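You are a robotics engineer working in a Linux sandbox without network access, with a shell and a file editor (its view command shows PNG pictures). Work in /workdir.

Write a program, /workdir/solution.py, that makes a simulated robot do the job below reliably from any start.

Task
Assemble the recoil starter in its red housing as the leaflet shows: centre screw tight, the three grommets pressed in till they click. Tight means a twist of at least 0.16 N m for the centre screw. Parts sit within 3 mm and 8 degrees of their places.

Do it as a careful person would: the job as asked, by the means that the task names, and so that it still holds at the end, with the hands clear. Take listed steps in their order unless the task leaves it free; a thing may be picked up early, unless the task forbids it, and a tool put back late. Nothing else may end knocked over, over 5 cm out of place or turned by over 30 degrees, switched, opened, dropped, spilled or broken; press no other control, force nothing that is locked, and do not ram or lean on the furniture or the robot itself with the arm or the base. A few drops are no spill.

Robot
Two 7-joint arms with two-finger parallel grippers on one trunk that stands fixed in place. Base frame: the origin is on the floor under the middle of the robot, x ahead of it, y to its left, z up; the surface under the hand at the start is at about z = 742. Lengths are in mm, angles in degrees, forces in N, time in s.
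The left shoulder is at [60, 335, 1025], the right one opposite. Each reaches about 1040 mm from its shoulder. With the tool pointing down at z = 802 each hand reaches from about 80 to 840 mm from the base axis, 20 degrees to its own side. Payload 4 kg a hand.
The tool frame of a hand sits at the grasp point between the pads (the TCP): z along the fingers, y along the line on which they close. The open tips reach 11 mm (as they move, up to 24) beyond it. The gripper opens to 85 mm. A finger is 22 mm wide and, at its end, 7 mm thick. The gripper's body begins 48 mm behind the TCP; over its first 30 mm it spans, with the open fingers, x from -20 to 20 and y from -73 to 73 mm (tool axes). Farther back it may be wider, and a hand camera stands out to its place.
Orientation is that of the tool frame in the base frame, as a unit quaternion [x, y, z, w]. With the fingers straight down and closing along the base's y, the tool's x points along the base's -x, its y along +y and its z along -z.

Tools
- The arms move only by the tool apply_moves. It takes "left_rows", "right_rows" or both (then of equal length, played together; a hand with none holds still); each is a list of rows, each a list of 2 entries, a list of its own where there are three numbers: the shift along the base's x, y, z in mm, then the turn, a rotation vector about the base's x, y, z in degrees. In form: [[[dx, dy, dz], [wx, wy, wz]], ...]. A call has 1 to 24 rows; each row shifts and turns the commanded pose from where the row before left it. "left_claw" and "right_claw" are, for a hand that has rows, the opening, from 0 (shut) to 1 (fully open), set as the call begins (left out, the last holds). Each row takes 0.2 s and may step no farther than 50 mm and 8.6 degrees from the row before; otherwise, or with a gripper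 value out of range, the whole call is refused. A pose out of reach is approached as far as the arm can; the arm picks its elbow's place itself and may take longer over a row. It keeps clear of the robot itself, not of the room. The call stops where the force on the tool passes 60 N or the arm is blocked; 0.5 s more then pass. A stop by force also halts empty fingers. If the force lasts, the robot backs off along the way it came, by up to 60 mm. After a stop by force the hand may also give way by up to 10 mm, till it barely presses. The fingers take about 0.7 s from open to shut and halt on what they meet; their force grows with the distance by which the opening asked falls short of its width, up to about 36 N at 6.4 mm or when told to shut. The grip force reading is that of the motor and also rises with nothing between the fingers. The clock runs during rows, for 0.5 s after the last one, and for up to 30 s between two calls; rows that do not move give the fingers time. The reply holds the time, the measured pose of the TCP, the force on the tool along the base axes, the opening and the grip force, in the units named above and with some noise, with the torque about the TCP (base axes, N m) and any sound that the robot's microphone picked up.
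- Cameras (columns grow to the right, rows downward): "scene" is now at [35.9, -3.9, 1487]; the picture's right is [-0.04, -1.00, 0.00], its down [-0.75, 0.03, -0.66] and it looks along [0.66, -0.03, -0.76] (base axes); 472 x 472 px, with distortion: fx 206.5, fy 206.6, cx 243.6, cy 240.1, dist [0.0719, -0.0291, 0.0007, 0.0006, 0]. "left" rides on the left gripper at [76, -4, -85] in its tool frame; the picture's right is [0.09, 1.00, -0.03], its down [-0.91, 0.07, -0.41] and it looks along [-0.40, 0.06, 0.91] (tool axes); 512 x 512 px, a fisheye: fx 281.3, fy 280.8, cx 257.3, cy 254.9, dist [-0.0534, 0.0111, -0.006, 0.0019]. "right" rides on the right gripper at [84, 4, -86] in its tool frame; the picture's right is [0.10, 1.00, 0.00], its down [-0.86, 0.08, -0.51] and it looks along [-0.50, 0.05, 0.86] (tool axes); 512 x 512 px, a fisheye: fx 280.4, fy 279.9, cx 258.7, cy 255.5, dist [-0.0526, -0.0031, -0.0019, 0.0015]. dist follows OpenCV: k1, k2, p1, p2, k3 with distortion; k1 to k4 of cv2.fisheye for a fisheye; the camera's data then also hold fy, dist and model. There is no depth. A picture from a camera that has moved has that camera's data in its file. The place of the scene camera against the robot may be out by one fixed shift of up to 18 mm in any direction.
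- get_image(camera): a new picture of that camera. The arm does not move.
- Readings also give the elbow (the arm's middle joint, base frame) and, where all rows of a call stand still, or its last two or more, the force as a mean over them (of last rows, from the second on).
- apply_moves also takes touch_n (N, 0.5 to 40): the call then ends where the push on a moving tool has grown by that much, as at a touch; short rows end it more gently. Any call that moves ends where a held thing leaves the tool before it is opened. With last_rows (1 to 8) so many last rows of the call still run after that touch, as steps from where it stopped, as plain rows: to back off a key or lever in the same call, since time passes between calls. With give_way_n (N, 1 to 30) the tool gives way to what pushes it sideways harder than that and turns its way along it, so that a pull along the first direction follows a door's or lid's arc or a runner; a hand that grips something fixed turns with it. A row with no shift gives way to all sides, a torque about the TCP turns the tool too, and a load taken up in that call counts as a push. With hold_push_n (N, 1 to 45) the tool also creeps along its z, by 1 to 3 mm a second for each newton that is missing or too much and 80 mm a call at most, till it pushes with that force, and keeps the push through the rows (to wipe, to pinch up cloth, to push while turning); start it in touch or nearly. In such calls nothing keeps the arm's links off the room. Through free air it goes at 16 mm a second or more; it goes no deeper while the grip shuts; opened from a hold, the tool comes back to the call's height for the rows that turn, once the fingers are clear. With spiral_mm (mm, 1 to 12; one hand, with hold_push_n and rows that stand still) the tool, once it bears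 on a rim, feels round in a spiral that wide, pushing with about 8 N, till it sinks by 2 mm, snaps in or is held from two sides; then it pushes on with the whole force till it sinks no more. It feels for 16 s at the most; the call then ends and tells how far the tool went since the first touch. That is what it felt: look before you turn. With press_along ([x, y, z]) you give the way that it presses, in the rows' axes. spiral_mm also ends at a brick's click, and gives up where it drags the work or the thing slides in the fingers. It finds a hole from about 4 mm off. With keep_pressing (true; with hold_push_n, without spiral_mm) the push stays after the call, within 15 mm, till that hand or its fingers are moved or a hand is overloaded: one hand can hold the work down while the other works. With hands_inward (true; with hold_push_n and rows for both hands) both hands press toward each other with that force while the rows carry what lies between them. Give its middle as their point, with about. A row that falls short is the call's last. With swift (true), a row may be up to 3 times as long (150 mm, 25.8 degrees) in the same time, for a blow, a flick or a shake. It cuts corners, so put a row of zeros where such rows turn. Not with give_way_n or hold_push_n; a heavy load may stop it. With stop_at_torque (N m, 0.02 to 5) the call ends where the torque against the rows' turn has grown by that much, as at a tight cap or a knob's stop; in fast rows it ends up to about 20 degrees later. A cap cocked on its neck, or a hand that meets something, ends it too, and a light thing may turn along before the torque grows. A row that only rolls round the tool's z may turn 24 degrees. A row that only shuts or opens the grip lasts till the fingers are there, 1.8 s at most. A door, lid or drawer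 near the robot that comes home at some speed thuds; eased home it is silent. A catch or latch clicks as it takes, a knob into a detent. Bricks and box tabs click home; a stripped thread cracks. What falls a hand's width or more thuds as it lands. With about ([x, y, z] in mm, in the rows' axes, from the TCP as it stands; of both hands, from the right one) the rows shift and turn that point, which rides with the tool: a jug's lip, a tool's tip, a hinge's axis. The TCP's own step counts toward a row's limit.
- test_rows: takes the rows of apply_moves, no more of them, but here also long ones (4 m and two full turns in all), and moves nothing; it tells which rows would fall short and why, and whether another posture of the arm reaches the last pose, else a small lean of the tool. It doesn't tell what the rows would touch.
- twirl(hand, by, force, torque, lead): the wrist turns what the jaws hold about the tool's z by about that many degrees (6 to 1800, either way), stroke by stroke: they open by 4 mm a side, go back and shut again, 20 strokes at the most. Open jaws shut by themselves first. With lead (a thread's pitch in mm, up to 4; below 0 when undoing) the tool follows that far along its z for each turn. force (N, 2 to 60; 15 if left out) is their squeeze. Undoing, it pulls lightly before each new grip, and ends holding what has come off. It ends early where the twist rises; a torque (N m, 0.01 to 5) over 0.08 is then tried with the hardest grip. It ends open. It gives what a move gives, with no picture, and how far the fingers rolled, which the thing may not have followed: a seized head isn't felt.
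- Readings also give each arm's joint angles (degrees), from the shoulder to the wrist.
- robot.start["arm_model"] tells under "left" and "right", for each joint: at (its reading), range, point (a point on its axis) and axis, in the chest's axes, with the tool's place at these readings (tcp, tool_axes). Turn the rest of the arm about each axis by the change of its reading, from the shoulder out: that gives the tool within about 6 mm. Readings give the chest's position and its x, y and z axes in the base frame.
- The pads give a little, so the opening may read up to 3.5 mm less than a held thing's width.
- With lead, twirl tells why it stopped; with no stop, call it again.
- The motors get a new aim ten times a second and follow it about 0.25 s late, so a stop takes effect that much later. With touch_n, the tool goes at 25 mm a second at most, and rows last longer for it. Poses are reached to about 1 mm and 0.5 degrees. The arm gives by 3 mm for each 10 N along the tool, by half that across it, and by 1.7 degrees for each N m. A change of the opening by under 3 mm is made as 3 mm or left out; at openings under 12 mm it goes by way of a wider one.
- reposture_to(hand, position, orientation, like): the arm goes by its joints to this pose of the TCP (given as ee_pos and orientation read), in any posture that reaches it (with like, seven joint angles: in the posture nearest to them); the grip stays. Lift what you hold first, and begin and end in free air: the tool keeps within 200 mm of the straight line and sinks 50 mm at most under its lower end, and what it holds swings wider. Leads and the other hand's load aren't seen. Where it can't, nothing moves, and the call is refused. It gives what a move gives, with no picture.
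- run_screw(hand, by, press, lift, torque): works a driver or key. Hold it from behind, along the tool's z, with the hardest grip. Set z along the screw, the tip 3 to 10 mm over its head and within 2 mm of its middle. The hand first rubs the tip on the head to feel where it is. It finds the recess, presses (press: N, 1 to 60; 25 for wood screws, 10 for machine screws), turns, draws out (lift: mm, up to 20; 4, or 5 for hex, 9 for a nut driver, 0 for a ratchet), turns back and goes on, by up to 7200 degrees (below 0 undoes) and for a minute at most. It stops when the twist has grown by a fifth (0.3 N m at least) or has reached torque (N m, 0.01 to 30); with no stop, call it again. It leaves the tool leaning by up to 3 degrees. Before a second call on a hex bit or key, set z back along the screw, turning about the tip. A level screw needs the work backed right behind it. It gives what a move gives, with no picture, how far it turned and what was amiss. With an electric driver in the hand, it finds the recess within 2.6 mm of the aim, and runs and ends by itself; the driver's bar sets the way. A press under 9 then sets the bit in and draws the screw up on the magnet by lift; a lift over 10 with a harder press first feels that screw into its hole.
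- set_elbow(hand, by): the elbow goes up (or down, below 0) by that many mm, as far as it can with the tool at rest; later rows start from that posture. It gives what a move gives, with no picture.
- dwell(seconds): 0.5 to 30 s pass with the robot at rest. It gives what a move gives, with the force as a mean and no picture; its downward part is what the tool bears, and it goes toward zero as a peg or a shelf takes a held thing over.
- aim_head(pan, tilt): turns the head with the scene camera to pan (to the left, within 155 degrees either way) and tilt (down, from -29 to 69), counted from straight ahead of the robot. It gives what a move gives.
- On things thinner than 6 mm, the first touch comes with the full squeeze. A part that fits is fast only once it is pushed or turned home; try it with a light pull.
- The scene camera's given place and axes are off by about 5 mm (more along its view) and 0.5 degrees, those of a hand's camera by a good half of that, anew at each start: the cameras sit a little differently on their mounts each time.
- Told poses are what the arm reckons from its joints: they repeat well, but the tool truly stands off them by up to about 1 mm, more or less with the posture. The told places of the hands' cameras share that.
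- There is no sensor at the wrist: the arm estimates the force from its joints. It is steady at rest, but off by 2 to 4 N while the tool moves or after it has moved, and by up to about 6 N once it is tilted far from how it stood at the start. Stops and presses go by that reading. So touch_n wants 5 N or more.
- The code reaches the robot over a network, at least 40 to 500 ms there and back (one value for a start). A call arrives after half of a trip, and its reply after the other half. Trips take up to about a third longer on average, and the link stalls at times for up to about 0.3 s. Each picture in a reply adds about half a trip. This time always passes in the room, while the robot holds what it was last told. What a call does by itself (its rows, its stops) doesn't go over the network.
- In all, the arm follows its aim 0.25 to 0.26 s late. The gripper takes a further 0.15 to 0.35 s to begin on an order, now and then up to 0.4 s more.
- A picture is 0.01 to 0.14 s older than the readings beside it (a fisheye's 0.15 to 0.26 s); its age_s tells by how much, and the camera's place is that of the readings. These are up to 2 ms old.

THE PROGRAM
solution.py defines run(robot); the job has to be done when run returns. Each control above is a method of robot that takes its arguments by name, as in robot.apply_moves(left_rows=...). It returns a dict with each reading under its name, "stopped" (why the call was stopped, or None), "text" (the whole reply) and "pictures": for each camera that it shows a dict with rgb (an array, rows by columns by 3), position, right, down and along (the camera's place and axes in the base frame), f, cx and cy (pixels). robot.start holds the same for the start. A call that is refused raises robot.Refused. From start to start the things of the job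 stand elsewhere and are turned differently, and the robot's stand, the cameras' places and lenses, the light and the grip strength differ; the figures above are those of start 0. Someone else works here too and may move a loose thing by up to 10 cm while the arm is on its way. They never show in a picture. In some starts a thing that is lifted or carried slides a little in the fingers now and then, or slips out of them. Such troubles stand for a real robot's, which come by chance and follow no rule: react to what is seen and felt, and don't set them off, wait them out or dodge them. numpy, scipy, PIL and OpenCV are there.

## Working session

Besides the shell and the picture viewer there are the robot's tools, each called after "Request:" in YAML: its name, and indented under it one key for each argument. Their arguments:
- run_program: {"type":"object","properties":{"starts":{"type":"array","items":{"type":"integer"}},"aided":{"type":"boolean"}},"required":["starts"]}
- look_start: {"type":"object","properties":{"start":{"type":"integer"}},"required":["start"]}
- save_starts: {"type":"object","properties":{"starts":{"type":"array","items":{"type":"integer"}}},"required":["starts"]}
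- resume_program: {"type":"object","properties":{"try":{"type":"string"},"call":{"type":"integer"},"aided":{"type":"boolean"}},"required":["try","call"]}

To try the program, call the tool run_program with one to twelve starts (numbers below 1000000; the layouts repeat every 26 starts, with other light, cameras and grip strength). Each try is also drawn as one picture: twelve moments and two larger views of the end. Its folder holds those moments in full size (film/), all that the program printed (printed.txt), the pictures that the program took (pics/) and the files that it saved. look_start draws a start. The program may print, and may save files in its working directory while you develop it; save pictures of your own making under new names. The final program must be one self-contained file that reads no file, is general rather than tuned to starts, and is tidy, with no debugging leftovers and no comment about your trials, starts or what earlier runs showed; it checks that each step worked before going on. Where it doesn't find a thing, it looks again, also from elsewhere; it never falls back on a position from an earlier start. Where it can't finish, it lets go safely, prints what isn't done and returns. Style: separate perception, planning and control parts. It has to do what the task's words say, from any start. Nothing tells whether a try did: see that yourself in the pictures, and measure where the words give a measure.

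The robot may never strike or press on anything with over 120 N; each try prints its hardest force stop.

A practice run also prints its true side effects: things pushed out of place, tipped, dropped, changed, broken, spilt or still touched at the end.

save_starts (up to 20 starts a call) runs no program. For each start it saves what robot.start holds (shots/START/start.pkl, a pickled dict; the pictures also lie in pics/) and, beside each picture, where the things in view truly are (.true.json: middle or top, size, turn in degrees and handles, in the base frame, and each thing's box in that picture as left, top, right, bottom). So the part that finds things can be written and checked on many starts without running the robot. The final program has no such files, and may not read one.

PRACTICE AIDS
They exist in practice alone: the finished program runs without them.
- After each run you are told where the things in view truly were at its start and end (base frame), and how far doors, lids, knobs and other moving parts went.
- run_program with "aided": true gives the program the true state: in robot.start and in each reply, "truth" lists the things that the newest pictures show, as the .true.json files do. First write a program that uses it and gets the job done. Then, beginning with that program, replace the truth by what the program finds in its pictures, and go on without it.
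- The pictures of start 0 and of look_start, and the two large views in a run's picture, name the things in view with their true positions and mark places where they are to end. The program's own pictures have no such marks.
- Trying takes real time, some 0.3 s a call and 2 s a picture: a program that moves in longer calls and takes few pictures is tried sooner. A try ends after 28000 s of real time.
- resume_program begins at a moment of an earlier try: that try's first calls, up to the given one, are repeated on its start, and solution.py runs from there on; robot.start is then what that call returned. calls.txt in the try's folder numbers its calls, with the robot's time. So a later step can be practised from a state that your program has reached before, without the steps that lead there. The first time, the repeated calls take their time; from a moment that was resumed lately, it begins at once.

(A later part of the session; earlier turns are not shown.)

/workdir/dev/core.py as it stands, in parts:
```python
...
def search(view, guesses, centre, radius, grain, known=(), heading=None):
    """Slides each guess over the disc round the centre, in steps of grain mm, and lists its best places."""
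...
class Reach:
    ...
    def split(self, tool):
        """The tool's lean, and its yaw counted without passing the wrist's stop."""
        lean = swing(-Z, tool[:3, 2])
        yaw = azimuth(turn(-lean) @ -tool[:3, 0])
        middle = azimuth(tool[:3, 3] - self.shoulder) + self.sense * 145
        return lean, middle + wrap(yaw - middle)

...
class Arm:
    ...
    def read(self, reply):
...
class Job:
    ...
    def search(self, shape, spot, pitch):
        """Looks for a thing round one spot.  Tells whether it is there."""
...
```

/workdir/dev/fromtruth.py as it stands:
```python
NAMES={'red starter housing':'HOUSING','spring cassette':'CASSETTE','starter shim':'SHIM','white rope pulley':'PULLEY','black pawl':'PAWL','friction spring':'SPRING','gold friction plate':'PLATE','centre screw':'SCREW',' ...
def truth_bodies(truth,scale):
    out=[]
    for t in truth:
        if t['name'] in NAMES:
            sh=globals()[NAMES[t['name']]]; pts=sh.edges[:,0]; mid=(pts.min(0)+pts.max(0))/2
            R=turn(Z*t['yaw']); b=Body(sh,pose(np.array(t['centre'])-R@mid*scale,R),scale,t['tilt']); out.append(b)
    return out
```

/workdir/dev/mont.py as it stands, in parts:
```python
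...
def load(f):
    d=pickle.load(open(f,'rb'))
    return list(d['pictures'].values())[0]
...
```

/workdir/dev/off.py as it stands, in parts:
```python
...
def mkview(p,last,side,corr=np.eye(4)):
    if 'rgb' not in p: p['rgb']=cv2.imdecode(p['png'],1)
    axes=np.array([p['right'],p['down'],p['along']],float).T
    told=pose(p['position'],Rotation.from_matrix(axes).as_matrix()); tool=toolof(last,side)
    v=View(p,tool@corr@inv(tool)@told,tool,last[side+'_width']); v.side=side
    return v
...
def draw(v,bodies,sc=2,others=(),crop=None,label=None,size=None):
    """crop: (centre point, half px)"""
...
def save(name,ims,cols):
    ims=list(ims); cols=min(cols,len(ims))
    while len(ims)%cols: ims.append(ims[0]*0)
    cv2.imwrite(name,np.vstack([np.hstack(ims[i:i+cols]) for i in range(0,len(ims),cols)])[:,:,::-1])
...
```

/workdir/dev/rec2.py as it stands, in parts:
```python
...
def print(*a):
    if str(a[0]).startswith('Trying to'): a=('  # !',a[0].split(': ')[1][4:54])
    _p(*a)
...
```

```bash
cd /workdir && cat src/30_planning.py | sed -n '/^class Grasp/,/^def plan_room/p' | head -300; grep -n "^def \|^class \|^[A-Z_]* = " src/30_planning.py | cut -c1-100
```

```text
class Grasp:
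    """A planned hold: the tool's poses for picking and for placing, and the jaws' widths.

    A detour only brings the part into a better pose; its shove is a level move that drags or topples it.
    """
    cost: float
    pick: np.ndarray = None
    place: np.ndarray = None
    width: float = 0.0
    opening: float = 0.0
    slack: float = 0.0
    push: float = 0.0
    detour: bool = False
    shove: np.ndarray = None


def hand_points(width, opening):
    """Points of the hand, in the tool frame, that are the first to meet something."""
    centres, halves = np.concatenate([hand_boxes(width), hand_boxes(opening), WRIST_BOXES], 1)
    corners = (centres + halves * CORNERS[:, None]).reshape(-1, 3)
    corners = np.concatenate([corners, *(corners[corners[:, 2] > 5] - back * Z for back in (2, 4, 6))])
    return np.concatenate([corners, corners * (1, -1, 1)])


class Surroundings:
    """The things round a part that the hand has to keep clear of as it comes down, and the poses that have failed."""

    def __init__(self, part, others, floor, failed=()):
        self.part, self.floor, self.failed = part, floor, failed
        self.others = [other for other in others if clearance([other], part.middle) < 120]
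        cloud = np.concatenate([np.zeros((0, 3)), *(other.cloud for other in self.others)])
        near = cloud[norm(cloud - part.middle, axis=1) < 55]
        above = near[near[:, 2] > part.middle[2] + 2][::2]
        self.cloud = np.concatenate([cloud[::5], near, above - 6 * Z, above - 12 * Z])
        self.frames = [part.spun(spin).frame for spin in ((0,) if part.shape.period else range(0, 360, 10))]

    def gaps(self, tool, grip, width, opening):
        """Yields the gaps that are left round the hand while its jaws move between the two widths."""
        corners = transform(tool, hand_points(width, opening))
        yield corners[:, 2].min() - self.floor
        own = transform(inv(grip), self.part.shape.edges[:, 0] * self.part.scale)
        points = np.concatenate([transform(inv(tool), self.cloud), own[abs(own[:, 1]) > width / 2 + 0.3]])
        points[:, 1] = abs(points[:, 1])
        centres, halves = np.concatenate([hand_boxes(width), hand_boxes(opening), WRIST_BOXES], 1)
        beyond = abs(points[:, None] - centres) - halves
        yield (norm(np.maximum(beyond, 0), axis=2) + np.minimum(beyond.max(2), 0)).min(initial=np.inf)
        yield from (other.shape.distance(other.local(corners)).min() for other in self.others)

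    def risk(self, tool, grip, width, opening, limit):
        """What the narrowest gap round the hand costs, worked out only as far as the limit."""
        cost = 0
        for gap in self.gaps(tool, grip, width, opening):
            cost = max(cost, 12 * np.exp(-gap / 0.7) - 150 * min(gap, 0))
            if cost >= limit:
                break
        return cost + 12 * sum(norm((tool - other) * (60, 60, 60, 1)) < 25 for other in self.failed)

    def tools(self, pinch, grip):
        """The tool poses that have the part in this grip, each with a cost of its own."""
        return [(frame @ grip, 0) for frame in self.frames]

    def best_tool(self, reach, pinch, grip, play, limit):
        """The cheapest tool pose that has the part in this grip, with its cost."""
        width, best = pinch.width * self.part.scale, None
        options = [(reach.effort(tool) + cost, tool) for tool, cost in self.tools(pinch, grip) if points_down(tool)]
        for effort, tool in sorted(options, key=lambda option: option[0]):
            if effort >= limit:
                break
            cost = effort + self.risk(tool, grip, width, width + play, limit - effort)
            if cost < limit:
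                limit, best = cost, tool
        return (np.inf if best is None else limit), best


class Seat(Surroundings):
    """The surroundings of a part where it is to be fitted.  A hand that leans far sees them badly."""

    def tools(self, pinch, grip):
        cost = 2.5 * max(0, angle_between(-Z, grip[:3, 2]) - 25)
        return [(shifted(frame @ grip, pinch.slack * Z), cost) for frame in self.frames]


class FreeSpot(Surroundings):
    """Room on the bench where a part can be set down: upright, on its side with its head to the left, or anyhow."""

    def __init__(self, part, others, scene):
        def merit(spot):
            return (min(clearance(others, spot + 5 * Z), part.shape.radius + 50)
                    - 0.1 * norm(spot - part.middle) - 0.3 * max(0, spot[0] - 540))

        spots = [scene.housing.position + radius * bearing(angle)
                 for radius, angle in product((110, 140, 170), range(75, 286, 15))]
        spot = max((spot for spot in spots if scene.tray.local(spot)[1] > -130), key=merit)
        super().__init__(part.moved(spot - part.middle), others, scene.floor)

    def tools(self, pinch, grip):
        part, width = self.part, pinch.width * self.part.scale
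        held, hand = part.at(inv(grip)), hand_points(width, width + pinch.plays[0])
        stands = part.shape is GROMMET and part.tilt <= 120
        leans = {SCREW: (63,), GROMMET: (0,)}.get(part.shape, (0, 25))
        if part.tilt > 120:
            leans = (70, 78) if part.shape is SCREW else (82, 105)
        turns = [(turn(side * lean * bearing(pinch.yaw + 90)) @ grip[:3, :3], (lean - leans[0]) / 2)
                 for lean in leans for side in {np.sign(lean), -np.sign(lean)}]
        for rotation, cost in (*turns, (DOWN, 70)):
            if points_down(rotation):
                under_part, under_hand = -(held.cloud @ rotation[2]).min(), -(hand @ rotation[2]).min()
                height = max(under_part + 0.5, under_hand + 2.5)
                fall = (height - under_part) * (4 if stands else 0.6)
                for yaw in range(0, 360, 30):
                    axes = turn(Z * yaw) @ rotation
                    origin = (part.middle - axes @ held.middle) * (1, 1, 0) + (self.floor + height) * Z
                    heading = (axes @ held.axis)[:2] * (part.shape in (SCREW, GROMMET))
                    yield pose(origin, axes), cost + fall + 15 * (norm(heading) - heading @ bearing(105)[:2])


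class Brink(Surroundings):
    """A free edge of the tray, with a fallen pawl so laid on it that toppling over turns it toward upright."""

    def __init__(self, part, others, scene):
        def merit(brink):
            way = brink[0] + np.outer((-14, 0, 25), brink[1]) + 6 * Z
            room = clearance([other for other in others if other is not scene.tray], way).min()
            return min(room, 25) - 0.05 * brink[0][0]

        def laid(across):
            rotation = turn(Z * (azimuth(-self.outward) - azimuth(across))) @ part.frame[:3, :3]
            body = resting(part.shape, part.scale, spot[2] + 0.3, rotation)
            return body.moved((spot - body.point((0, 6, 3.75))) * (1, 1, 0))

        spot, self.outward = max(((scene.tray.point(point), scene.tray.frame[:3, :3] @ outward)
                                  for point, outward in BRINKS), key=merit)
        flank = part.frame[:3, 0]
        options = [laid(across) for across in ([part.axis] if part.tilt < 135 else [flank, -flank])]
        super().__init__(options[0], others, scene.floor)
        self.frames = [option.frame for option in options]


def plan_grasp(reach, source, target):
    """The cheapest grasp that takes the part from one of the surroundings to the other."""
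    part, best = source.part, Grasp(MOST_COST)
    for pinch in PINCHES[part.shape]:
        width = pinch.width * part.scale
        for grip, play, cost in pinch.grips(part):
            tools = []
            for surroundings in (source, target):
                if cost < best.cost:
                    extra, tool = surroundings.best_tool(reach, pinch, grip, play, best.cost - cost)
                    cost += extra
                    tools.append(tool)
            if cost < best.cost:
                best = Grasp(cost, *tools, width, width + play, pinch.slack, pinch.push)
    return Grasp(np.inf) if best.pick is None else best


def plan_drag(reach, source, scene):
    """The move of shut fingertips on a hemmed-in part's top that slides it to where there is more room."""
    part, cloud, best = source.part, source.part.cloud, Grasp(np.inf)
    centre = cloud.mean(0)
    halo = centre + np.concatenate([radius * bearing(np.arange(0, 360, 15)) for radius in (8, 14, 20, 26)])
    feet = cloud * (1, 1, 0) + (cloud[:, 2].min() - 3) * Z

    def buried(points):
        return np.mean(clearance(source.others, points) < 0) if source.others else 0

    def crowding(shove):
        way = np.concatenate([cloud + share * shove + 2 * Z for share in (0.3, 0.6, 1)])
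        overhang = max(0, buried(feet) - buried(feet + 1.2 * shove))
        return buried(halo + shove) + 10 * (buried(way) + overhang) + norm(shove) / 1500

    shove = min((length * bearing(scene.tray.yaw + angle)
                 for length, angle in product((12, 20, 30), range(0, 360, 15))), key=crowding)
    if crowding(shove) < buried(halo) - 0.01:
        top = np.append(centre[:2], cloud[:, 2].max() + 1.5)
        for yaw, offset in product(range(0, 360, 15), (0, 2.5, 5)):
            tool = reach.leaned(pose(top + offset * unit(shove) + 24 * Z, attitude(scene.tray.yaw + yaw)))
            cost = DRAG_COST + offset + reach.effort(tool) + max(
                source.risk(shifted(tool, share * shove), inv(part.frame) @ tool, 0, 0, best.cost) for share in (0, 1))
            if cost < min(best.cost, MOST_COST):
                best = Grasp(cost, tool, push=8, shove=shove)
    return best


def plan_room(reach, scene, part, home):
5:DOWN = np.diag([-1.0, 1.0, -1.0])
6:LINE_OF_SIGHT = np.array([-0.6, 0.0, 0.8])
7:MOST_LEAN = 63.0
8:MOST_COST = 150.0
9:DRAG_COST = 25.0
10:DRIVER_SLANT = 38.0
11:HEAD_PLAY = 3.4
12:FINGER_ROOM = 13.5
13:RIB_TOP = np.array([-29.5, 5.3, 18.0])
14:BRINKS = [*(((x, -105, 10), -Y) for x in (0, -20, 20, -40, 40)), *(((-55, y, 10), -X) for y in (-
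17:def attitude(yaw, pitch=0.0):
22:def tips(tool):
26:def raised(tool, height):
31:def righted(tool, most_lean):
37:def points_down(tool):
41:def separation(a, b):
46:class Reach:
100:class Pinch:
129:WIDE_OFFSETS = (0, 4, -4, 7, -7, 9, -9)
130:PINCHES = {
152:class Grasp:
168:def hand_points(width, opening):
176:class Surroundings:
226:class Seat(Surroundings):
234:class FreeSpot(Surroundings):
268:class Brink(Surroundings):
290:def plan_grasp(reach, source, target):
307:def plan_drag(reach, source, scene):
335:def plan_room(reach, scene, part, home):
353:def plan_detour(reach, source, scene):
368:def plan_fitting(reach, scene, part, step, detour_cost):
383:def way_out(part, others):
394:def second_viewpoint(reach, near):
407:def placing_pose(reach, load, seat, planned, lead):
415:class Hold:
434:def driver_grip(reach, driver, slant, most_roll, hold=BY_HANDLE):
453:def lies_near(driver, other, distance, angle):
457:def handy_place(reach, scene, driver):
473:def driving_pose(load, point, yaw):
480:def driving_sweep(reach, load, point):
486:def pressing_poses(presser, holder, housing, grommet):
506:class Step:
516:FLANGE_HOME = 46.5
517:STACK = [Step(CASSETTE, HOUSING, 4 * Z, 40),
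525:MOUNTS = [Step(GROMMET, HOUSING, ear + 21.2 * Z, 6.8) for ear in EARS]
```

```bash
cd /workdir && for d in runs/*/dbg.txt; do awk -v n=$d '/== fit the shim/{c++} c==1&&/see shim|grasp|down|width/{printf "%s |", $0; if(/width/){print " " substr(n,6,11); exit}}' $d; done | sed 's/  */ /g; s/see shim//; s/grasp//; s/False//g' | cut -c1-170
```

```text
  [ 628.3 -129.5 757.6] 23 -2 0.84 |  right 4.4 [ 1. -1. -110.] [ -3. -22. -7.] [-0. 0. -2.] 9 | down  [ 0. -0.8 -0.7] | width -0.4 | 023_start0/
  [599.8 -53.7 758.1] 24 -1 0.85 |  right 4.2 [ 2. 1. -91.] [ 0. -22. 1.] [-0. 0. -2.] 9 | down  [-0.6 -0.1 -0.6] | width -0.4 | 023_start5/
  [599.5 -54. 757.3] 23 0 0.89 |  right 4.9 [ 0. 1. -90.] [ 0. -22. 1.] [-0. -1.1 -1.8] 9 | down  [ 0.2 0.2 -0.1] | width -0.5 | 024_start5/
  [582.4 -91.7 746.8] 20 -1 0.83 |  right 7.0 [ 2. -5. 20.] [ 7. 14. -26.] [-0.4 -0.2 -0.9] 9 | down  [-0.5 -0.3 -0.8] | width 0.1 | 024_start6/
  [ 628.4 -129.8 757.1] 23 -1 0.81 |  right 7.1 [ 0. -2. -110.] [ 1. -22. 3.] [-0.4 -1. -1.8] 9  | down  [-0. 0.1 -0.4] | width -0.3 | 026_start0/
  [590. -65.3 755. ] 25 1 0.89 |  right 21.5 [ -9. -10. 18.] [-2. 15. 6.] [ 3.6 1.3 -1. ] 9  | down  [-0.4 0.1 -0.7] | width -1.0 | 026_start1/
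  [ 597.2 -147.9 751.4] 20 0 0.81 |  right 7.8 [ 5. -2. -90.] [ -0. -15. -1.] [ 0. 3.4 -2. ] 9  | down  [ 0. -0. 0.2] | width -0.9 | 026_start2/
  [687.7 -84.9 765.3] 32 1 0.88 |  right 13.0 [ 12. -6. -26.] [ 27. 12. -66.] [-0.8 0.4 -0.8] 9  | down  [0.1 0.6 0.1] | width -27.9 | 026_start3/
  [617.6 -71.1 760.8] 2 0 0.77 |  right 0.1 [ 2. 1. -60.] [ 0. 0. -10.] [-0. -0. -3.] 9  | down  [-0.1 0.1 0.4] | width -0.2 | 026_start4/
  [624. -54.4 748.2] 2 0 0.77 |  right 0.1 [ 2. 1. -60.] [-0. 0. 1.] [ 0. -0. -3.] 9  | down  [-0.4 0.3 -0.2] | width -0.5 | 026_start7/
  [589.3 -69.8 749.2] 24 -1 0.83 |  right 18.3 [ 1. -2. 10.] [ 11. 20. -30.] [-4.5 -0.8 0.7] 9  | down  [-0.7 -0.1 -0.8] | width -0.6 | 028_start10
  [ 619.9 -122.4 759.3] 22 -1 0.79 |  right 4.7 [-2. -0. 19.] [ 10. 20. -28.] [-4.8 -1.7 -1.2] 9  | down  [-0.2 -0. -0.1] | width -1.0 | 028_start11
  [ 579.7 -123.3 746.5] 16 -1 0.85 |  right 4.3 [ 1. -1. 30.] [ 7. 13. -30.] [-6.9 -4. -1. ] 9  | down  [ 0.4 -0.4 0.8] | width -28.9 | 028_start8/
  [624.3 -87.7 762.8] 23 -2 0.76 |  right 5.5 [ -0. -2. -111.] [ 0. -22. 0.] [-0.5 -1.4 -2.7] 9  | down  [ 0.2 0.1 -0.1] | width -0.4 | 028_start9/
  [588.7 -69.6 750.6] 11 0 0.72 |  right 6.3 [-1. 3. 20.] [ 2. 15. -10.] [-9.2 -3.4 0.5] 9  | down  [-0.4 -0. -0.2] | width -27.0 | 030_start10
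  [ 575.5 -134.8 752.3] 23 1 0.9 |  right 6.2 [ 1. -1. -10.] [ 8. 22. -20.] [-10.1 1.8 0.9] 9  | down  [-0.6 0.2 -0.2] | width -0.9 | 030_start12
  [687. -83.4 763.6] 28 1 0.7 |  right 56.3 [ 18. 12. -25.] [ 42. 15. -70.] [-1.4 14.4 10.6] 7 True | down  [-0.2 0.5 -4.1] | width -0.4 | 030_start29
  [ 580.3 -123.3 745.2] 12 0 0.73 |  right 5.1 [-0. 3. 20.] [ 3. 15. -11.] [-4.5 -1.6 -0.8] 9  | down  [-0.1 0.5 -0.2] | width -0.8 | 030_start8/
  [ 578.8 -122.6 745.2] 10 0 0.81 |  right 5.3 [ 1. -3. 20.] [ 0. 7. -1.] [-4.2 -1.5 -1.4] 9  | down  [-0.1 -0.5 -0.3] | width -0.8 | 036_start34
  [623.9 -87.5 762.3] 23 -1 0.86 |  right 5.7 [ -0. -2. -110.] [ 0. -22. 1.] [-0.4 -1. -1.8] 9  | down  [-0. -0.1 -0.1] | width -0.4 | 036_start35
  [587.8 -69.6 749.9] 18 0 0.83 |  right 4.9 [ -1. -3. -10.] [ 3. 15. -10.] [-4.7 0.8 -0.8] 9  | down  [0. 0. 0.] | width -0.4 | 036_start36
  [ 620.3 -122.4 757.9] 19 -1 0.87 |  right 5.7 [-0. -4. 20.] [ 2. 15. -7.] [-4.3 -1.6 -0.9] 9  | down  [ 0.2 0.3 -0.1] | width -0.8 | 036_start37
  [599.4 -53.8 757.3] 22 -1 0.87 |  right 6.0 [ -0. 1. -91.] [ 0. -22. 1.] [-0. -1.1 -1.8] 9  | down  [ 0.1 -0.2 -0.3] | width -0.4 | 036_start5/
  [582.6 -91.9 747.4] 16 -1 0.76 |  right 4.4 [ 1. -1. 20.] [ 7. 14. -27.] [-0.7 -0.2 -1.9] 9  | down  [ 0.6 -0.1 -0.4] | width 0.1 | 036_start6/
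  [587.4 -69. 750. ] 18 0 0.8 |  right 5.5 [ 0. -3. 10.] [ 2. 15. -10.] [-4.7 -0.8 -0.8] 9  | down  [0.1 0.1 0.3] | width -0.8 | 037_start36
  [ 620.2 -122.4 758.4] 21 0 0.89 |  right 6.6 [1. 1. 0.] [ 7. 21. -17.] [-9.7 0. 0.7] 9  | down  [0.2 0.3 0.3] | width 0.0 | 037_start37
  [ 627.8 -130.3 757.9] 24 -2 0.81 |  right 6.5 [ 0. -2. -110.] [ -3. -22. -7.] [-0.4 -1. -1.8] 9  | down  [ 0.5 0.2 -0.2] | width -0.4 | 038_start26
  [ 620. -122.5 757.8] 20 0 0.83 |  right 5.5 [-1. 2. 10.] [ 10. 20. -27.] [-7.7 -1.4 -0.1] 9  | down  [ 0.4 0. -0.1] | width -0.4 | 038_start37
  [623.7 -87.3 763.1] 24 -1 0.84 |  right 5.6 [ 1. -2. -110.] [ 0. -22. 1.] [-0.4 -1. -1.8] 9  | down  [ 0.5 -0.1 0.1] | width -0.0 | 038_start61
  [ 627.9 -130.7 757.3] 23 -1 0.85 |  right 6.0 [ 0. -2. -110.] [ 1. -22. 3.] [-0.4 -1. -1.8] 9  | down  [ 0.3 0.2 -0.1] | width -0.5 | 039_start26
  [ 598.5 -140.2 755.1] 2 0 0.79 |  right 0.2 [ 2. 1. -60.] [ -0. 0. -11.] [ 0. 0. -3.] 9  | down  [-0.1 -0. -0.3] | width -0.2 | 039_start28
  [ 620. -122.8 757.5] 18 0 0.85 |  right 5.8 [ 1. -3. 10.] [ 2. 15. -7.] [-7.3 -1.3 -0.1] 9  | down  [-0.3 -0.4 0.3] | width -0.4 | 039_start37
  [623.3 -87.6 762.5] 23 -1 0.86 |  right 6.7 [ 0. -2. -110.] [ -4. -22. -10.] [-0.4 -1. -1.8] 9  | down  [-0.1 -0.1 0.2] | width -0.1 | 039_start61
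  [591.3 -65.6 756.2] 27 -1 0.67 |  right 26.1 [ 10. -6. -18.] [ 1. 23. -3.] [-4.2 1.5 0.7] 9  | down  [ 0.1 -0.1 -0.6] | width -0.2 | 043_start53
  [687.6 -83.9 765.1] 31 1 0.71 |  right 15.4 [-2. -8. -1.] [ 20. 9. -66.] [-10. -0. 1.9] 9  | down  [ 0.2 -0.8 -0.2] | width -0.3 | 043_start55
  [617.8 -72.4 760.5] 2 0 0.81 |  right 0.1 [ 1. 1. -60.] [ 0. 0. -10.] [ 0. 0. -3.] 9  | down  [-0.2 -1. -0.2] | width -0.1 | 043_start56
  [ 620. -122.4 758.4] 18 -1 0.82 |  right 4.3 [ 1. -2. 20.] [ 2. 15. -8.] [-4.5 -1.6 -1.8] 9  | down  [-0.2 -0.3 -0.7] | width -0.8 | 043_start63
  [ 598. -140.9 755.3] 2 0 0.9 |  right 0.2 [ 2. 2. -60.] [ 0. 0. -11.] [ 0. -0. -3.] 9  | down  [ 0.6 -0.2 0.1] | width -0.1 | 044_start54
  [624.6 -54.4 748.7] 1 0 0.81 |  right 0.1 [ 1. 1. -60.] [ 0. 0. -9.] [-0. -0. -3.] 9  | down  [ 0.5 0.5 -0.1] | width -0.6 | 044_start59
  [579.2 -79.5 755. ] 21 0 0.66 |  right 6.9 [0. 2. 0.] [ 10. 20. -26.] [-5. 0. -0.2] 9  | down  [-0.4 0.3 -0.1] | width 0.2 | 050_start17
  [591.5 -75. 762.2] 27 -1 0.92 |  right 20.3 [ 5. -4. 1.] [ 4. 22. -11.] [-9.7 0. 1.8] 5  | down  [ 0. -0. -0.2] | width -29.1 | 050_start18
  [ 632.4 -128.9 751.8] 1 0 0.8 |  right 0.2 [ 1. 0. -70.] [ 0. -0. -17.] [-0. 0. -3.] 9  | down  [-0.2 0.3 -0. ] | width -0.3 | 050_start19
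  [579.5 -33.6 746.5] 15 1 0.9 |  right 4.1 [ 0. -0. -20.] [-1. 15. 4.] [-0.7 0.2 -1.9] 9  | down  [ 0.7 0.4 -0.2] | width -27.2 | 050_start20
  [619.1 -27.3 744.2] 17 -1 0.84 |  right 9.2 [ 2. -1. 30.] [ 5. 14. -19.] [-8.6 -5. 0.6] 9  | down  [ 0.3 -0. -0.2] | width -22.5 | 053_start21
  [ 581.8 -114.4 750.3] 16 0 0.74 |  right 3.2 [ 0. -1. -0.] [ 1. 15. -2.] [-1. -0. -2.9] 9  | down  [-0.1 0.1 0.4] | width -0.2 | 053_start22
  [612.6 -78.6 749.4] 26 1 0.84 |  right 6.1 [-2. -4. -0.] [ 20. 11. -62.] [-10.3 0. 1. ] 9  | down  [-0. 0.4 0. ] | width -26.5 | 053_start23
  [ 604.1 -143.5 763.8] 24 0 0.77 |  right 7.7 [ 1. -2. 0.] [ 19. 12. -58.] [-10. -0. 1.9] 9  | down  [0.2 0. 0.8] | width 0.1 | 053_start24
  [ 590.6 -153.2 751.6] 2 0 0.89 |  right 0.2 [ 1. -1. -70.] [ -0. 0. -16.] [ 0. -0. -3.] 9  | down  [0.2 0.5 0.1] | width -0.2 | 053_start25
  [580.3 -33.1 746.4] 11 0 0.73 |  right 6.4 [ 0. -3. -0.] [-1. 7. 4.] [-0.4 -0. -2. ] 9  | down  [-0.5 -0.4 -0.3] | width 0.0 | 053_start46
```

```bash
cd /workdir && sed -n 100,150p src/30_planning.py; sed -n '/^def plan_detour/,/^class Hold/p' src/30_planning.py; grep -n -A12 "^TRAY\|^SHIM" src/10_geometry.py | cut -c1-140 | head -40; sed -n '/^def tip_reach/,/^class /p;/^def hand_boxes/,/^def /p' src/*.py | head -40
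```

```text
class Pinch:
    """A way to hold a part.

    The pads touch on either side of the centre, and their tips reach depth mm beyond it.  They may
    let go from slack mm above the part's seat.  With a push, the tips press down while they shut.
    A roll of 90 degrees is for a part that lies on its side, one of 180 for one that lies upside down.
    """
    centre: np.ndarray
    width: float
    depth: float
    yaw: float = 0.0
    cost: float = 0.0
    slack: float = 0.0
    roll: float = 0.0
    offsets: tuple = (0, 4, -4, 7, -7)
    pitches: tuple = tuple(sorted(np.arange(-150, 151, 7.5), key=abs))
    plays: tuple = (9, 5)
    push: float = 0.0

    def grips(self, part):
        """Yields the tool's pose in the part's frame, the play of the open jaws, and a cost."""
        for pitch, offset, play in product(self.pitches, self.offsets, self.plays):
            rotation = turn(Y * self.roll) @ attitude(self.yaw, pitch)
            if abs(angle_between(-Z, rotation[:, 2]) - part.tilt) < MOST_LEAN:
                grip = (pose(self.centre * part.scale, rotation)
                        @ pose((offset, 0, self.depth * part.scale - tip_reach(self.width * part.scale))))
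                yield grip, play, self.cost + ((offset - self.offsets[0]) / 6) ** 2 + (self.plays[0] - play) / 2


WIDE_OFFSETS = (0, 4, -4, 7, -7, 9, -9)
PINCHES = {
    CASSETTE: [Pinch(8 * Z, 58, 2.7, yaw, abs(yaw - 90) / 40) for yaw in (90, 70, 110, 45, 135, 270)],
    SHIM: [*(Pinch(0.8 * Z, 30, depth, cost=cost, slack=12, offsets=WIDE_OFFSETS)
             for depth, cost in ((3.8, 0), (2.8, 2), (1.8, 12))),
           *(Pinch(11.8 * Y + 0.8 * Z, 6.45, -1, cost=5, offsets=(-12 * side,), pitches=(45 * side,), plays=(7,),
                   push=17) for side in (1, -1))],
    PULLEY: [Pinch(15 * Z, 56, 3, yaw) for yaw in (0, 30, 60, 85, 140, 180, 240)],
    PAWL: [Pinch(10 * Y + 3.75 * Z, 7, 2.2, 90, slack=3.5, offsets=(-7, -8.5)),
           Pinch(10 * Y + 3.75 * Z, 7, 2.2, 270, cost=10, slack=3.5, offsets=(7, 8.5)),
           *(Pinch(3.75 * Z, 10.6, 2, yaw, roll=180, offsets=(offset,)) for yaw, offset in ((90, -5), (270, 5))),
           *(Pinch(4 * Y + 3.75 * Z, 7.5, 2, yaw, roll=roll) for yaw, roll in product((90, 270), (90, -90)))],
    SPRING: [Pinch(4 * Z, 21.4, 2, slack=1), Pinch(4 * Z, 8, 0, 90, roll=90)],
    PLATE: [Pinch(4.5 * Z, 54, 2.5)],
    SCREW: [*(Pinch(11.6 * Z, 17, depth, cost=cost, slack=1.5) for depth, cost in ((5.5, 0), (3.5, 6))),
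            Pinch(12.9 * Z, 10, 0, cost=12, slack=1, offsets=(0,), pitches=(0,), plays=(HEAD_PLAY,), push=9),
            Pinch(4.5 * Z, 5.8, 3, cost=4, roll=180)],
    GROMMET: [Pinch(12 * Z, 13, 2.5, slack=2), Pinch(12 * Z, 13, 1, cost=3, slack=2),
              Pinch(8 * Z, 16, 3, 90, roll=90)],
}


def plan_detour(reach, source, scene):
    """The cheapest way to bring a part into a pose in which it is easier to take."""
    part, others = source.part, scene.obstacles(source.part)
    if part.shape is SHIM:
        grasp = plan_grasp(reach, source, Surroundings(part.at(pose(scene.tray.point(RIB_TOP))), others, scene.floor))
    elif part.shape is PAWL and part.tilt > 45:
        brink = Brink(part, others, scene)
        grasp = replace(plan_grasp(reach, source, brink), shove=17 * brink.outward)
    else:
        grasp = plan_grasp(reach, source, FreeSpot(part, others, scene))
    if grasp.cost > DRAG_COST and part.shape.radius < 20:
        grasp = min(grasp, plan_drag(reach, source, scene), key=lambda option: option.cost)
    return grasp


def plan_fitting(reach, scene, part, step, detour_cost):
    """The grasp that takes the part to its seat or, where that is too awkward, a detour.

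    A detour is worth less for the screw, which cannot be set down upright.
    """
    detour_cost += 20 * (part.shape is SCREW)
    others = scene.obstacles(part)
    source = Surroundings(part, others, scene.floor, scene.failed_picks)
    direct = plan_grasp(reach, source, Seat(scene.seat(step), others, scene.floor))
    if direct.cost < detour_cost:
        return direct
    detour = plan_detour(reach, source, scene)
    return min(direct, replace(detour, cost=detour.cost + detour_cost, detour=True), key=lambda grasp: grasp.cost)


def way_out(part, others):
    """The level shift that takes a part out from under the things that overhang it."""
    shift = np.zeros(3)
    for other in others:
        overhead = other.cloud[other.cloud[:, 2] > part.middle[2]]
        shadow = overhead * (1, 1, 0) + part.middle[2] * Z
        while norm(shift) < 7 and clearance([part.moved(shift)], shadow).min(initial=np.inf) < 1.2:
            shift += unit((part.middle - other.middle) * (1, 1, 0))
    return shift


def second_viewpoint(reach, near):
    """A reachable pose from which the camera sees the spot under the near pose from another side."""
    ahead = unit(-near[:3, 0] * (1, 1, 0))
    side = np.cross(Z, ahead)
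    shifts = [a * ahead + b * side for a, b in ((70, 0), (50, 40), (50, -40), (0, 60), (0, -60))]
    sight = near[:3, :3] @ LINE_OF_SIGHT

    def merit(shift):
        return min(0, reach.spare(shifted(near, shift))), min(45, norm(np.cross(shift, sight)))

    return shifted(near, max(shifts, key=merit))


def placing_pose(reach, load, seat, planned, lead):
    """The tool pose, near the planned one, that has the held part in line with its seat."""
    spins = np.arange(0, 360, load.shape.period or 1)
    tool = min((seat.spun(spin).frame @ inv(load.frame) for spin in spins), key=lambda t: separation(t, planned))
    return shifted(reach.leaned(shifted(tool, lead * Z), seat.position + lead * Z), -lead * Z)


@dataclass(frozen=True)
class Hold:
304:SHIM = Shape("shim", Tube(8.55, 15, 0, 1.6))
305-PULLEY = Shape("rope pulley", Tube(8.4, 48, 0, 9.9), Tube(8.4, 28, 9.9, 19),
306-               *(solid for s in (1, -1) for solid in (
307-                   Tube(0, 2.45, 19, 26, at=(s * PIN, 0), bevel=1.0),
308-                   box((s * 12.7, s * 14.8), (s * 8, s * 14), (19, 23)),
309-                   box((s * 24.3, s * 26.4), (s * 6.5, s * 10.9), (19, 23)))), period=180)
310-PAWL = Shape("pawl", Tube(2.95, 5.3, 0, 7.5, bevel=0.4),
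311-             Prism([(-3.5, 3), (3.5, 3), (3.5, 18.1), (-3.5, 14.3)], 0, 7.5, bevel=0.3), period=360)
312-SPRING = Shape("friction spring", Tube(9.2, 10.7, 0, 8, bevel=0.4))
313-PLATE = Shape("friction plate", Tube(25.4, 27, 0, 9, bevel=0.3), Tube(5.6, 25.4, 0, 2))
314-SCREW = Shape("centre screw", Tube(0, 2.9, 0, 11.2, bevel=0.6), Tube(0, 8.5, 11.2, 12.1),
315-              Tube(2.9, 5, 12.1, 16, bevel=1.0))
316-GROMMET = Shape("grommet", Tube(2.1, 3.75, 0, 8, bevel=0.6), Tube(2.1, 6.5, 8, 16, bevel=0.8))
--
322:TRAY = Shape("tray", box((-59, 59), (-109, 109), (0, 10)), box((-53, 53), (-80.5, -58.5), (10, 19)),
323-             box((24, 46), (69, 91), (10, 26)), box((-49, -10), (2.4, 8.2), (10, 18)), period=360)
324-ROPE_EYE = Shape("rope eye", box((55, 63), (-7, 7), (12, 28)))
325-
326-# In the tray's frame: the bench from its front edge to the foot of the leaflet.
327-WORK_AREA = box((-600, 185), (-210, 178), (-20, 100))
328-
329-CORNERS = np.array(list(product((1, -1), repeat=3)))
330-WRIST_BOXES = ([(80, 0, -100), (0, 0, -110), (0, 0, -200)], [(24, 24, 24), (40, 40, 32), (50, 50, 60)])
331-HAND_BALLS = np.array([(0, 0, 5, 20), (0, 0, -35, 42), (0, 0, -80, 48), (0, 0, -130, 48), (0, 0, -190, 52),
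332-                       (0, 0, -250, 56), (0, 0, -310, 64), (80, 0, -100, 36)], float)
333-
334-
def tip_reach(width):
    """How far the fingertips reach beyond the TCP at this opening."""
    return np.sqrt(57.15 ** 2 - (width / 2 - 5.9) ** 2) - 32.9


def hand_boxes(width):
def hand_boxes(width):
    """Centres and half sizes, in the tool frame, of boxes that hold the hand's +y half."""
    """Centres and half sizes, in the tool frame, of boxes that hold the hand's +y half."""
    inner, tip = width / 2, tip_reach(width)
    inner, tip = width / 2, tip_reach(width)
    spans = np.array([[(-11, 11), (inner, inner + 7.5), (tip - 37.5, tip)],
    spans = np.array([[(-11, 11), (inner, inner + 7.5), (tip - 37.5, tip)],
                      [(-8, 8), (inner + 6, inner + 13.5), (tip - 40, tip - 9)],
                      [(-8, 8), (inner + 6, inner + 13.5), (tip - 40, tip - 9)],
                      [(-20, 20), (inner + 1, inner + 33), (tip - 70, tip - 37)],
                      [(-20, 20), (inner + 1, inner + 33), (tip - 70, tip - 37)],
                      [(-24, 24), (-1, 64), (-80, -46)]])
                      [(-24, 24), (-1, 64), (-80, -46)]])
    return spans.mean(2), (spans[..., 1] - spans[..., 0]) / 2
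    return spans.mean(2), (spans[..., 1] - spans[..., 0]) / 2




@lru_cache(maxsize=None)
@lru_cache(maxsize=None)
def hand_shape(width):
def hand_shape(width):
    centres, halves = hand_boxes(width)
    return Shape("hand", *(box(*zip(centre * (1, side, 1) - half, centre * (1, side, 1) + half))
                           for centre, half in zip(centres, halves + 0.5) for side in (1, -1)))


class Pads:
```

```bash
cd /workdir && cat > /tmp/t4.py <<'EOF'
from off import *
import re
ims=[]
for run in sys.argv[1:]:
    txt=open(f'/workdir/runs/{run}/dbg.txt').read()
    m=re.search(r'== fit the shim (\d+)\n\s+see shim \[(.*?)\]',txt); a=int(m[1]); P=np.array(m[2].split(),float)
    log=pickle.load(open(f'/workdir/runs/{run}/log.pkl','rb')); last=log[0][2]; F=[]
    for i,(n,kw,r) in enumerate(log):
        if 'left_ee_pos' in r: last=r
        if n=='get_image' and i>a: F.append((i,r['pictures'][kw['camera']],last,kw['camera']))
    for i,*f in F[:5]:
        v=mkview(*f); ims.append(draw(v,[],crop=(P,int(np.clip(30*280/norm(P-v.eye),10,256))),size=300,label=f'{run[-2:]} {i}'))
save('/tmp/a.png',ims,5)
EOF
./py /tmp/t4.py 050_start18 050_start20 053_start21 053_start23 053_start24
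```

```text
(no output)
```

View /tmp/a.png

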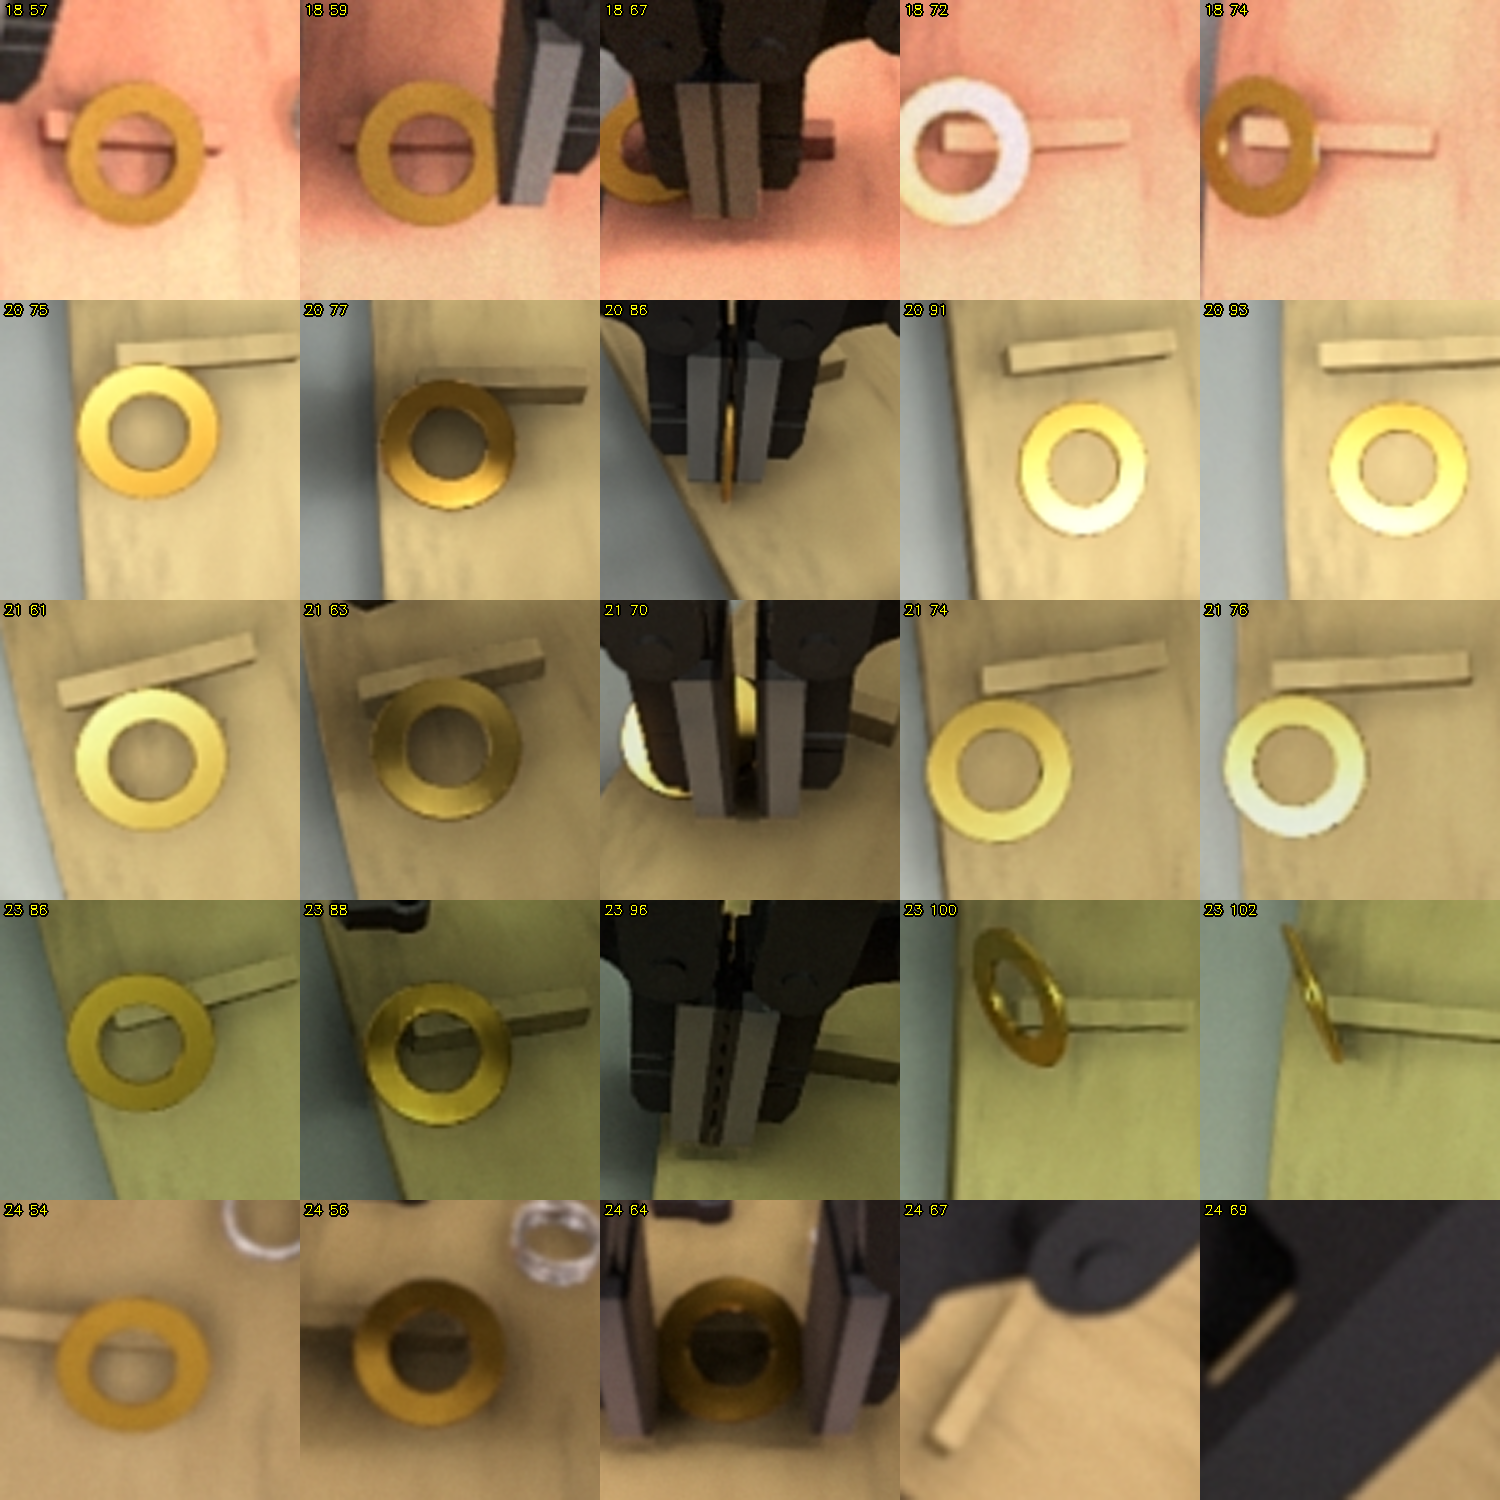

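```bash
cd /workdir && ls shots | tr '\n' ' '; python - <<'EOF'
import json,glob,re,os
T={}
for d in sorted(glob.glob('/workdir/shots/*'),key=lambda d:int(d.split('/')[-1])):
    s=int(d.split('/')[-1])
    for f in glob.glob(d+'/pics/*.true.json'):
        for t in json.load(open(f))['things']:
            if 'shim' in t['name']: T[s]=t
for s,t in T.items():
    if s>25 and not glob.glob(f'/workdir/runs/*_start{s}/dbg.txt'): continue
    est=[]
    for f in sorted(glob.glob(f'/workdir/runs/0[3-9]*_start{s}/dbg.txt')):
        m=re.search(r'== fit the shim (\d+)\n\s+see shim \[(.*?)\] (\d+)',open(f).read())
        if m: est.append(([round(float(a)-b,1) for a,b in zip(m[2].split(),t['centre'])],int(m[3])))
    print(s,t['centre'],t['tilt'],t['foot_top_z'],est[-2:])
EOF
```

```text
0 1 10 104 11 12 13 14 15 16 2 26 27 28 29 3 30 31 32 33 34 35 36 37 38 4 5 52 53 54 55 56 6 7 78 8 9 0 [629.0, -131.0, 758.0] 21 [751.0, 765.0] []
1 [590.0, -65.0, 756.0] 26 [749.0, 763.0] []
2 [598.0, -140.0, 756.0] 0 [755.0, 757.0] []
3 [687.0, -84.0, 766.0] 29 [758.0, 773.0] []
4 [617.0, -71.0, 762.0] 0 [761.0, 763.0] []
5 [600.0, -54.0, 758.0] 20 [752.0, 765.0] [([-0.6, 0.2, -0.7], 22)]
6 [583.0, -92.0, 749.0] 18 [742.0, 755.0] [([-0.4, 0.1, -1.6], 16)]
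7 [625.0, -54.0, 750.0] 0 [749.0, 750.0] []
8 [580.0, -123.0, 745.0] 16 [740.0, 750.0] [([0.3, -0.3, 0.2], 12)]
9 [624.0, -88.0, 763.0] 21 [756.0, 771.0] []
10 [589.0, -69.0, 751.0] 16 [746.0, 756.0] [([-0.3, -0.6, -0.4], 11)]
11 [619.0, -122.0, 760.0] 24 [752.0, 767.0] []
12 [576.0, -135.0, 753.0] 23 [747.0, 760.0] [([-0.5, 0.2, -0.7], 23)]
13 [597.0, -112.0, 759.0] 0 [758.0, 759.0] []
14 [608.0, -135.0, 752.0] 21 [744.0, 760.0] []
15 [606.0, -93.0, 758.0] 21 [751.0, 764.0] []
16 [611.0, -34.0, 764.0] 0 [763.0, 765.0] []
26 [629.0, -131.0, 758.0] 21 [751.0, 765.0] [([-1.2, 0.7, -0.1], 24), ([-1.1, 0.3, -0.7], 23)]
27 [590.0, -65.0, 756.0] 26 [749.0, 763.0] []
28 [598.0, -140.0, 756.0] 0 [755.0, 757.0] [([0.5, -0.2, -0.9], 2)]
29 [687.0, -84.0, 766.0] 29 [758.0, 773.0] [([0.0, 0.6, -2.4], 28)]
30 [617.0, -71.0, 762.0] 0 [761.0, 763.0] []
34 [580.0, -123.0, 745.0] 16 [740.0, 750.0] [([-1.2, 0.4, 0.2], 10)]
35 [624.0, -88.0, 763.0] 21 [756.0, 771.0] [([-0.1, 0.5, -0.7], 23)]
36 [589.0, -69.0, 751.0] 16 [746.0, 756.0] [([-1.2, -0.6, -1.1], 18), ([-1.6, 0.0, -1.0], 18)]
37 [619.0, -122.0, 760.0] 24 [752.0, 767.0] [([1.0, -0.5, -2.2], 20), ([1.0, -0.8, -2.5], 18)]
38 [576.0, -135.0, 753.0] 23 [747.0, 760.0] []
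53 [590.0, -65.0, 756.0] 26 [749.0, 763.0] [([1.3, -0.6, 0.2], 27)]
54 [598.0, -140.0, 756.0] 0 [755.0, 757.0] [([0.0, -0.9, -0.7], 2)]
55 [687.0, -84.0, 766.0] 29 [758.0, 773.0] [([0.6, 0.1, -0.9], 31)]
56 [617.0, -71.0, 762.0] 0 [761.0, 763.0] [([0.8, -1.4, -1.5], 2)]
```

```bash
cd /workdir && for s in 053_start22 053_start46; do grep -B4 -A7 "missed the pawl" runs/$s/dbg.txt | cut -c1-150; done; sed -n 17,45p src/30_planning.py; sed -n '/def effort/,/def [a-z]*(self, [a-z]*, /p' src/30_planning.py | head -16; sed -n '/^class Step/,$p' src/30_planning.py; cat > /tmp/t5.py <<'EOF'
from off import *
import re
ims=[]
for run in sys.argv[2:]:
    txt=open(f'/workdir/runs/{run}/dbg.txt').read()
    txt=txt[:txt.index(sys.argv[1])]; txt=txt[txt.rindex('== '):]
    m=re.search(r'== [a-z ]+(\d+)\n\s+see \s*\w+ \[(.*?)\]',txt); a=int(m[1]); P=np.array(m[2].split(),float)
    log=pickle.load(open(f'/workdir/runs/{run}/log.pkl','rb')); last=log[0][2]; F=[]
    for i,(n,kw,r) in enumerate(log):
        if 'left_ee_pos' in r: last=r
        if n=='get_image' and i>a: F.append((i,r['pictures'][kw['camera']],last,kw['camera']))
    for i,*f in F[:5]:
        v=mkview(*f); ims.append(draw(v,[],crop=(P,int(np.clip(30*280/norm(P-v.eye),10,256))),size=260,label=f'{run[-2:]} {i}'))
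save('/tmp/a.png',ims,5)
EOF
./py /tmp/t5.py "missed the pawl" 053_start22 053_start46
```

```text
  see pawl [ 689.  -122.8  746.9] 0 24 0.39
  grasp right 9.4 [   0.    0. -246.] [   0.    0. -212.] [-0.  18.8  1.6] 5 False
  down False [-0.1 -0.   0.1]
  width -6.8
Trying to fit the pawl: the fingers missed the pawl.
== fit the pawl 162
  stray (817, -60, 739, 180, 0.16, 0.0, 0.73) (633, -123, 750, 0, 0.62, 0.47, 0.95) (600, -100, 753, 90, 0.18, 0.0, 0.14) (693, -122, 748, 90, 0.06, 0
  confirm [ 633.  -122.7  749.3] 0 0.83 0.68 0.91
  see pawl [ 633.  -122.7  745.6] 0 49 0.83
  see pawl [ 633.4 -122.6  745.5] 0 48 0.91
  grasp right 12.2 [  -0.    0. -222.] [   0.    0. -212.] [ 0.  17.2  1.6] 5 False
  down False [-0.9  0.2  0.3]
  see pawl [674.6 -48.3 744.2] 0 7 0.81
  grasp left 7.8 [-0. -0. 97.] [  0.  -0. 176.] [-0.  18.9  1.6] 5 False
  down False [ 0.7 -0.7  0.1]
  width -6.7
Trying to fit the pawl: the fingers missed the pawl.
== fit the pawl 188
  stray (610, -52, 746, 0, 0.77, 0.76, 0.92) (604, -39, 748, 90, 0.54, 0.0, 0.18) (596, -14, 749, 90, 0.39, 0.0, 0.01) (679, -51, 747, 90, 0.03, 0.0, 
  confirm [610.6 -52.5 746.5] 0 0.76 0.76 0.94
  see pawl [610.6 -52.5 742.9] 0 27 0.76
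  see pawl [610.  -52.1 743.9] 0 27 0.72
  grasp right 61.3 [  0.  -0. -25.] [0.2 4.6 9.1] 0 True
  stray (626, -57, 747, 0, 0.77, 0.77, 0.93) (595, -32, 752, 90, 0.2, 0.0, 0.39) (577, -15, 738, 84, 0.42, 0.0, 0.01) (621, -46, 746, 90, 0.57, 0.57, 
def attitude(yaw, pitch=0.0):
    """A tool's rotation: fingers down, pitched away from the camera's side, and yawed."""
    return turn(Z * yaw) @ turn(-Y * pitch) @ DOWN


def tips(tool):
    return transform(tool, 24 * Z)


def raised(tool, height):
    """The pose, lifted if need be till the fingertips are at this height."""
    return shifted(tool, Z * max(0, height - tips(tool)[2]))


def righted(tool, most_lean):
    """The pose, turned about the fingertips till it leans by no more than this."""
    lean = swing(-Z, tool[:3, 2])
    return turned(tool, lean * (most_lean / max(norm(lean), most_lean) - 1), tips(tool))


def points_down(tool):
    return -tool[2, 2] > np.cos(np.radians(MOST_LEAN))


def separation(a, b):
    """Distance between two poses, with a degree counted as a millimetre."""
    return np.hypot(norm((a - b)[:3, 3]), norm(turn_vector(a @ inv(b))))


    def effort(self, tool):
        """How awkward a pose is for the arm."""
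        roll = self.roll(tool)
        if not -10 < roll < 305:
            return np.inf
        camera_ahead, spare = max(0, tool[0, 0]), self.spare(tool)
        return ((max(0, -spare, spare - 400) / 9) ** 2 + (angle_between(-Z, tool[:3, 2]) / 14) ** 2
                + ((roll - 40) / 170) ** 2 + camera_ahead * max(0, tool[0, 3] - 620) / 30)

    def path(self, a, b, step):
class Step:
    """A step of the leaflet: the part goes to a place on its base, and begins to engage lead mm above it."""
    shape: Shape
    base: Shape
    place: np.ndarray
    lead: float
    yaw: float = 0.0


# The screw is first stood in the post; it is home when the top of its flange is at this height.
FLANGE_HOME = 46.5
STACK = [Step(CASSETTE, HOUSING, 4 * Z, 40),
         Step(SHIM, HOUSING, 15 * Z, 29),
         Step(PULLEY, HOUSING, 16.6 * Z, 27.4),
         Step(PAWL, PULLEY, 19 * Z + PIN * X, 7),
         Step(PAWL, PULLEY, 19 * Z - PIN * X, 7, yaw=180),
         Step(SPRING, HOUSING, 35.6 * Z, 8.4),
         Step(PLATE, HOUSING, 44 * Z, 2),
         Step(SCREW, HOUSING, 41.2 * Z, 4.8)]
MOUNTS = [Step(GROMMET, HOUSING, ear + 21.2 * Z, 6.8) for ear in EARS]
```

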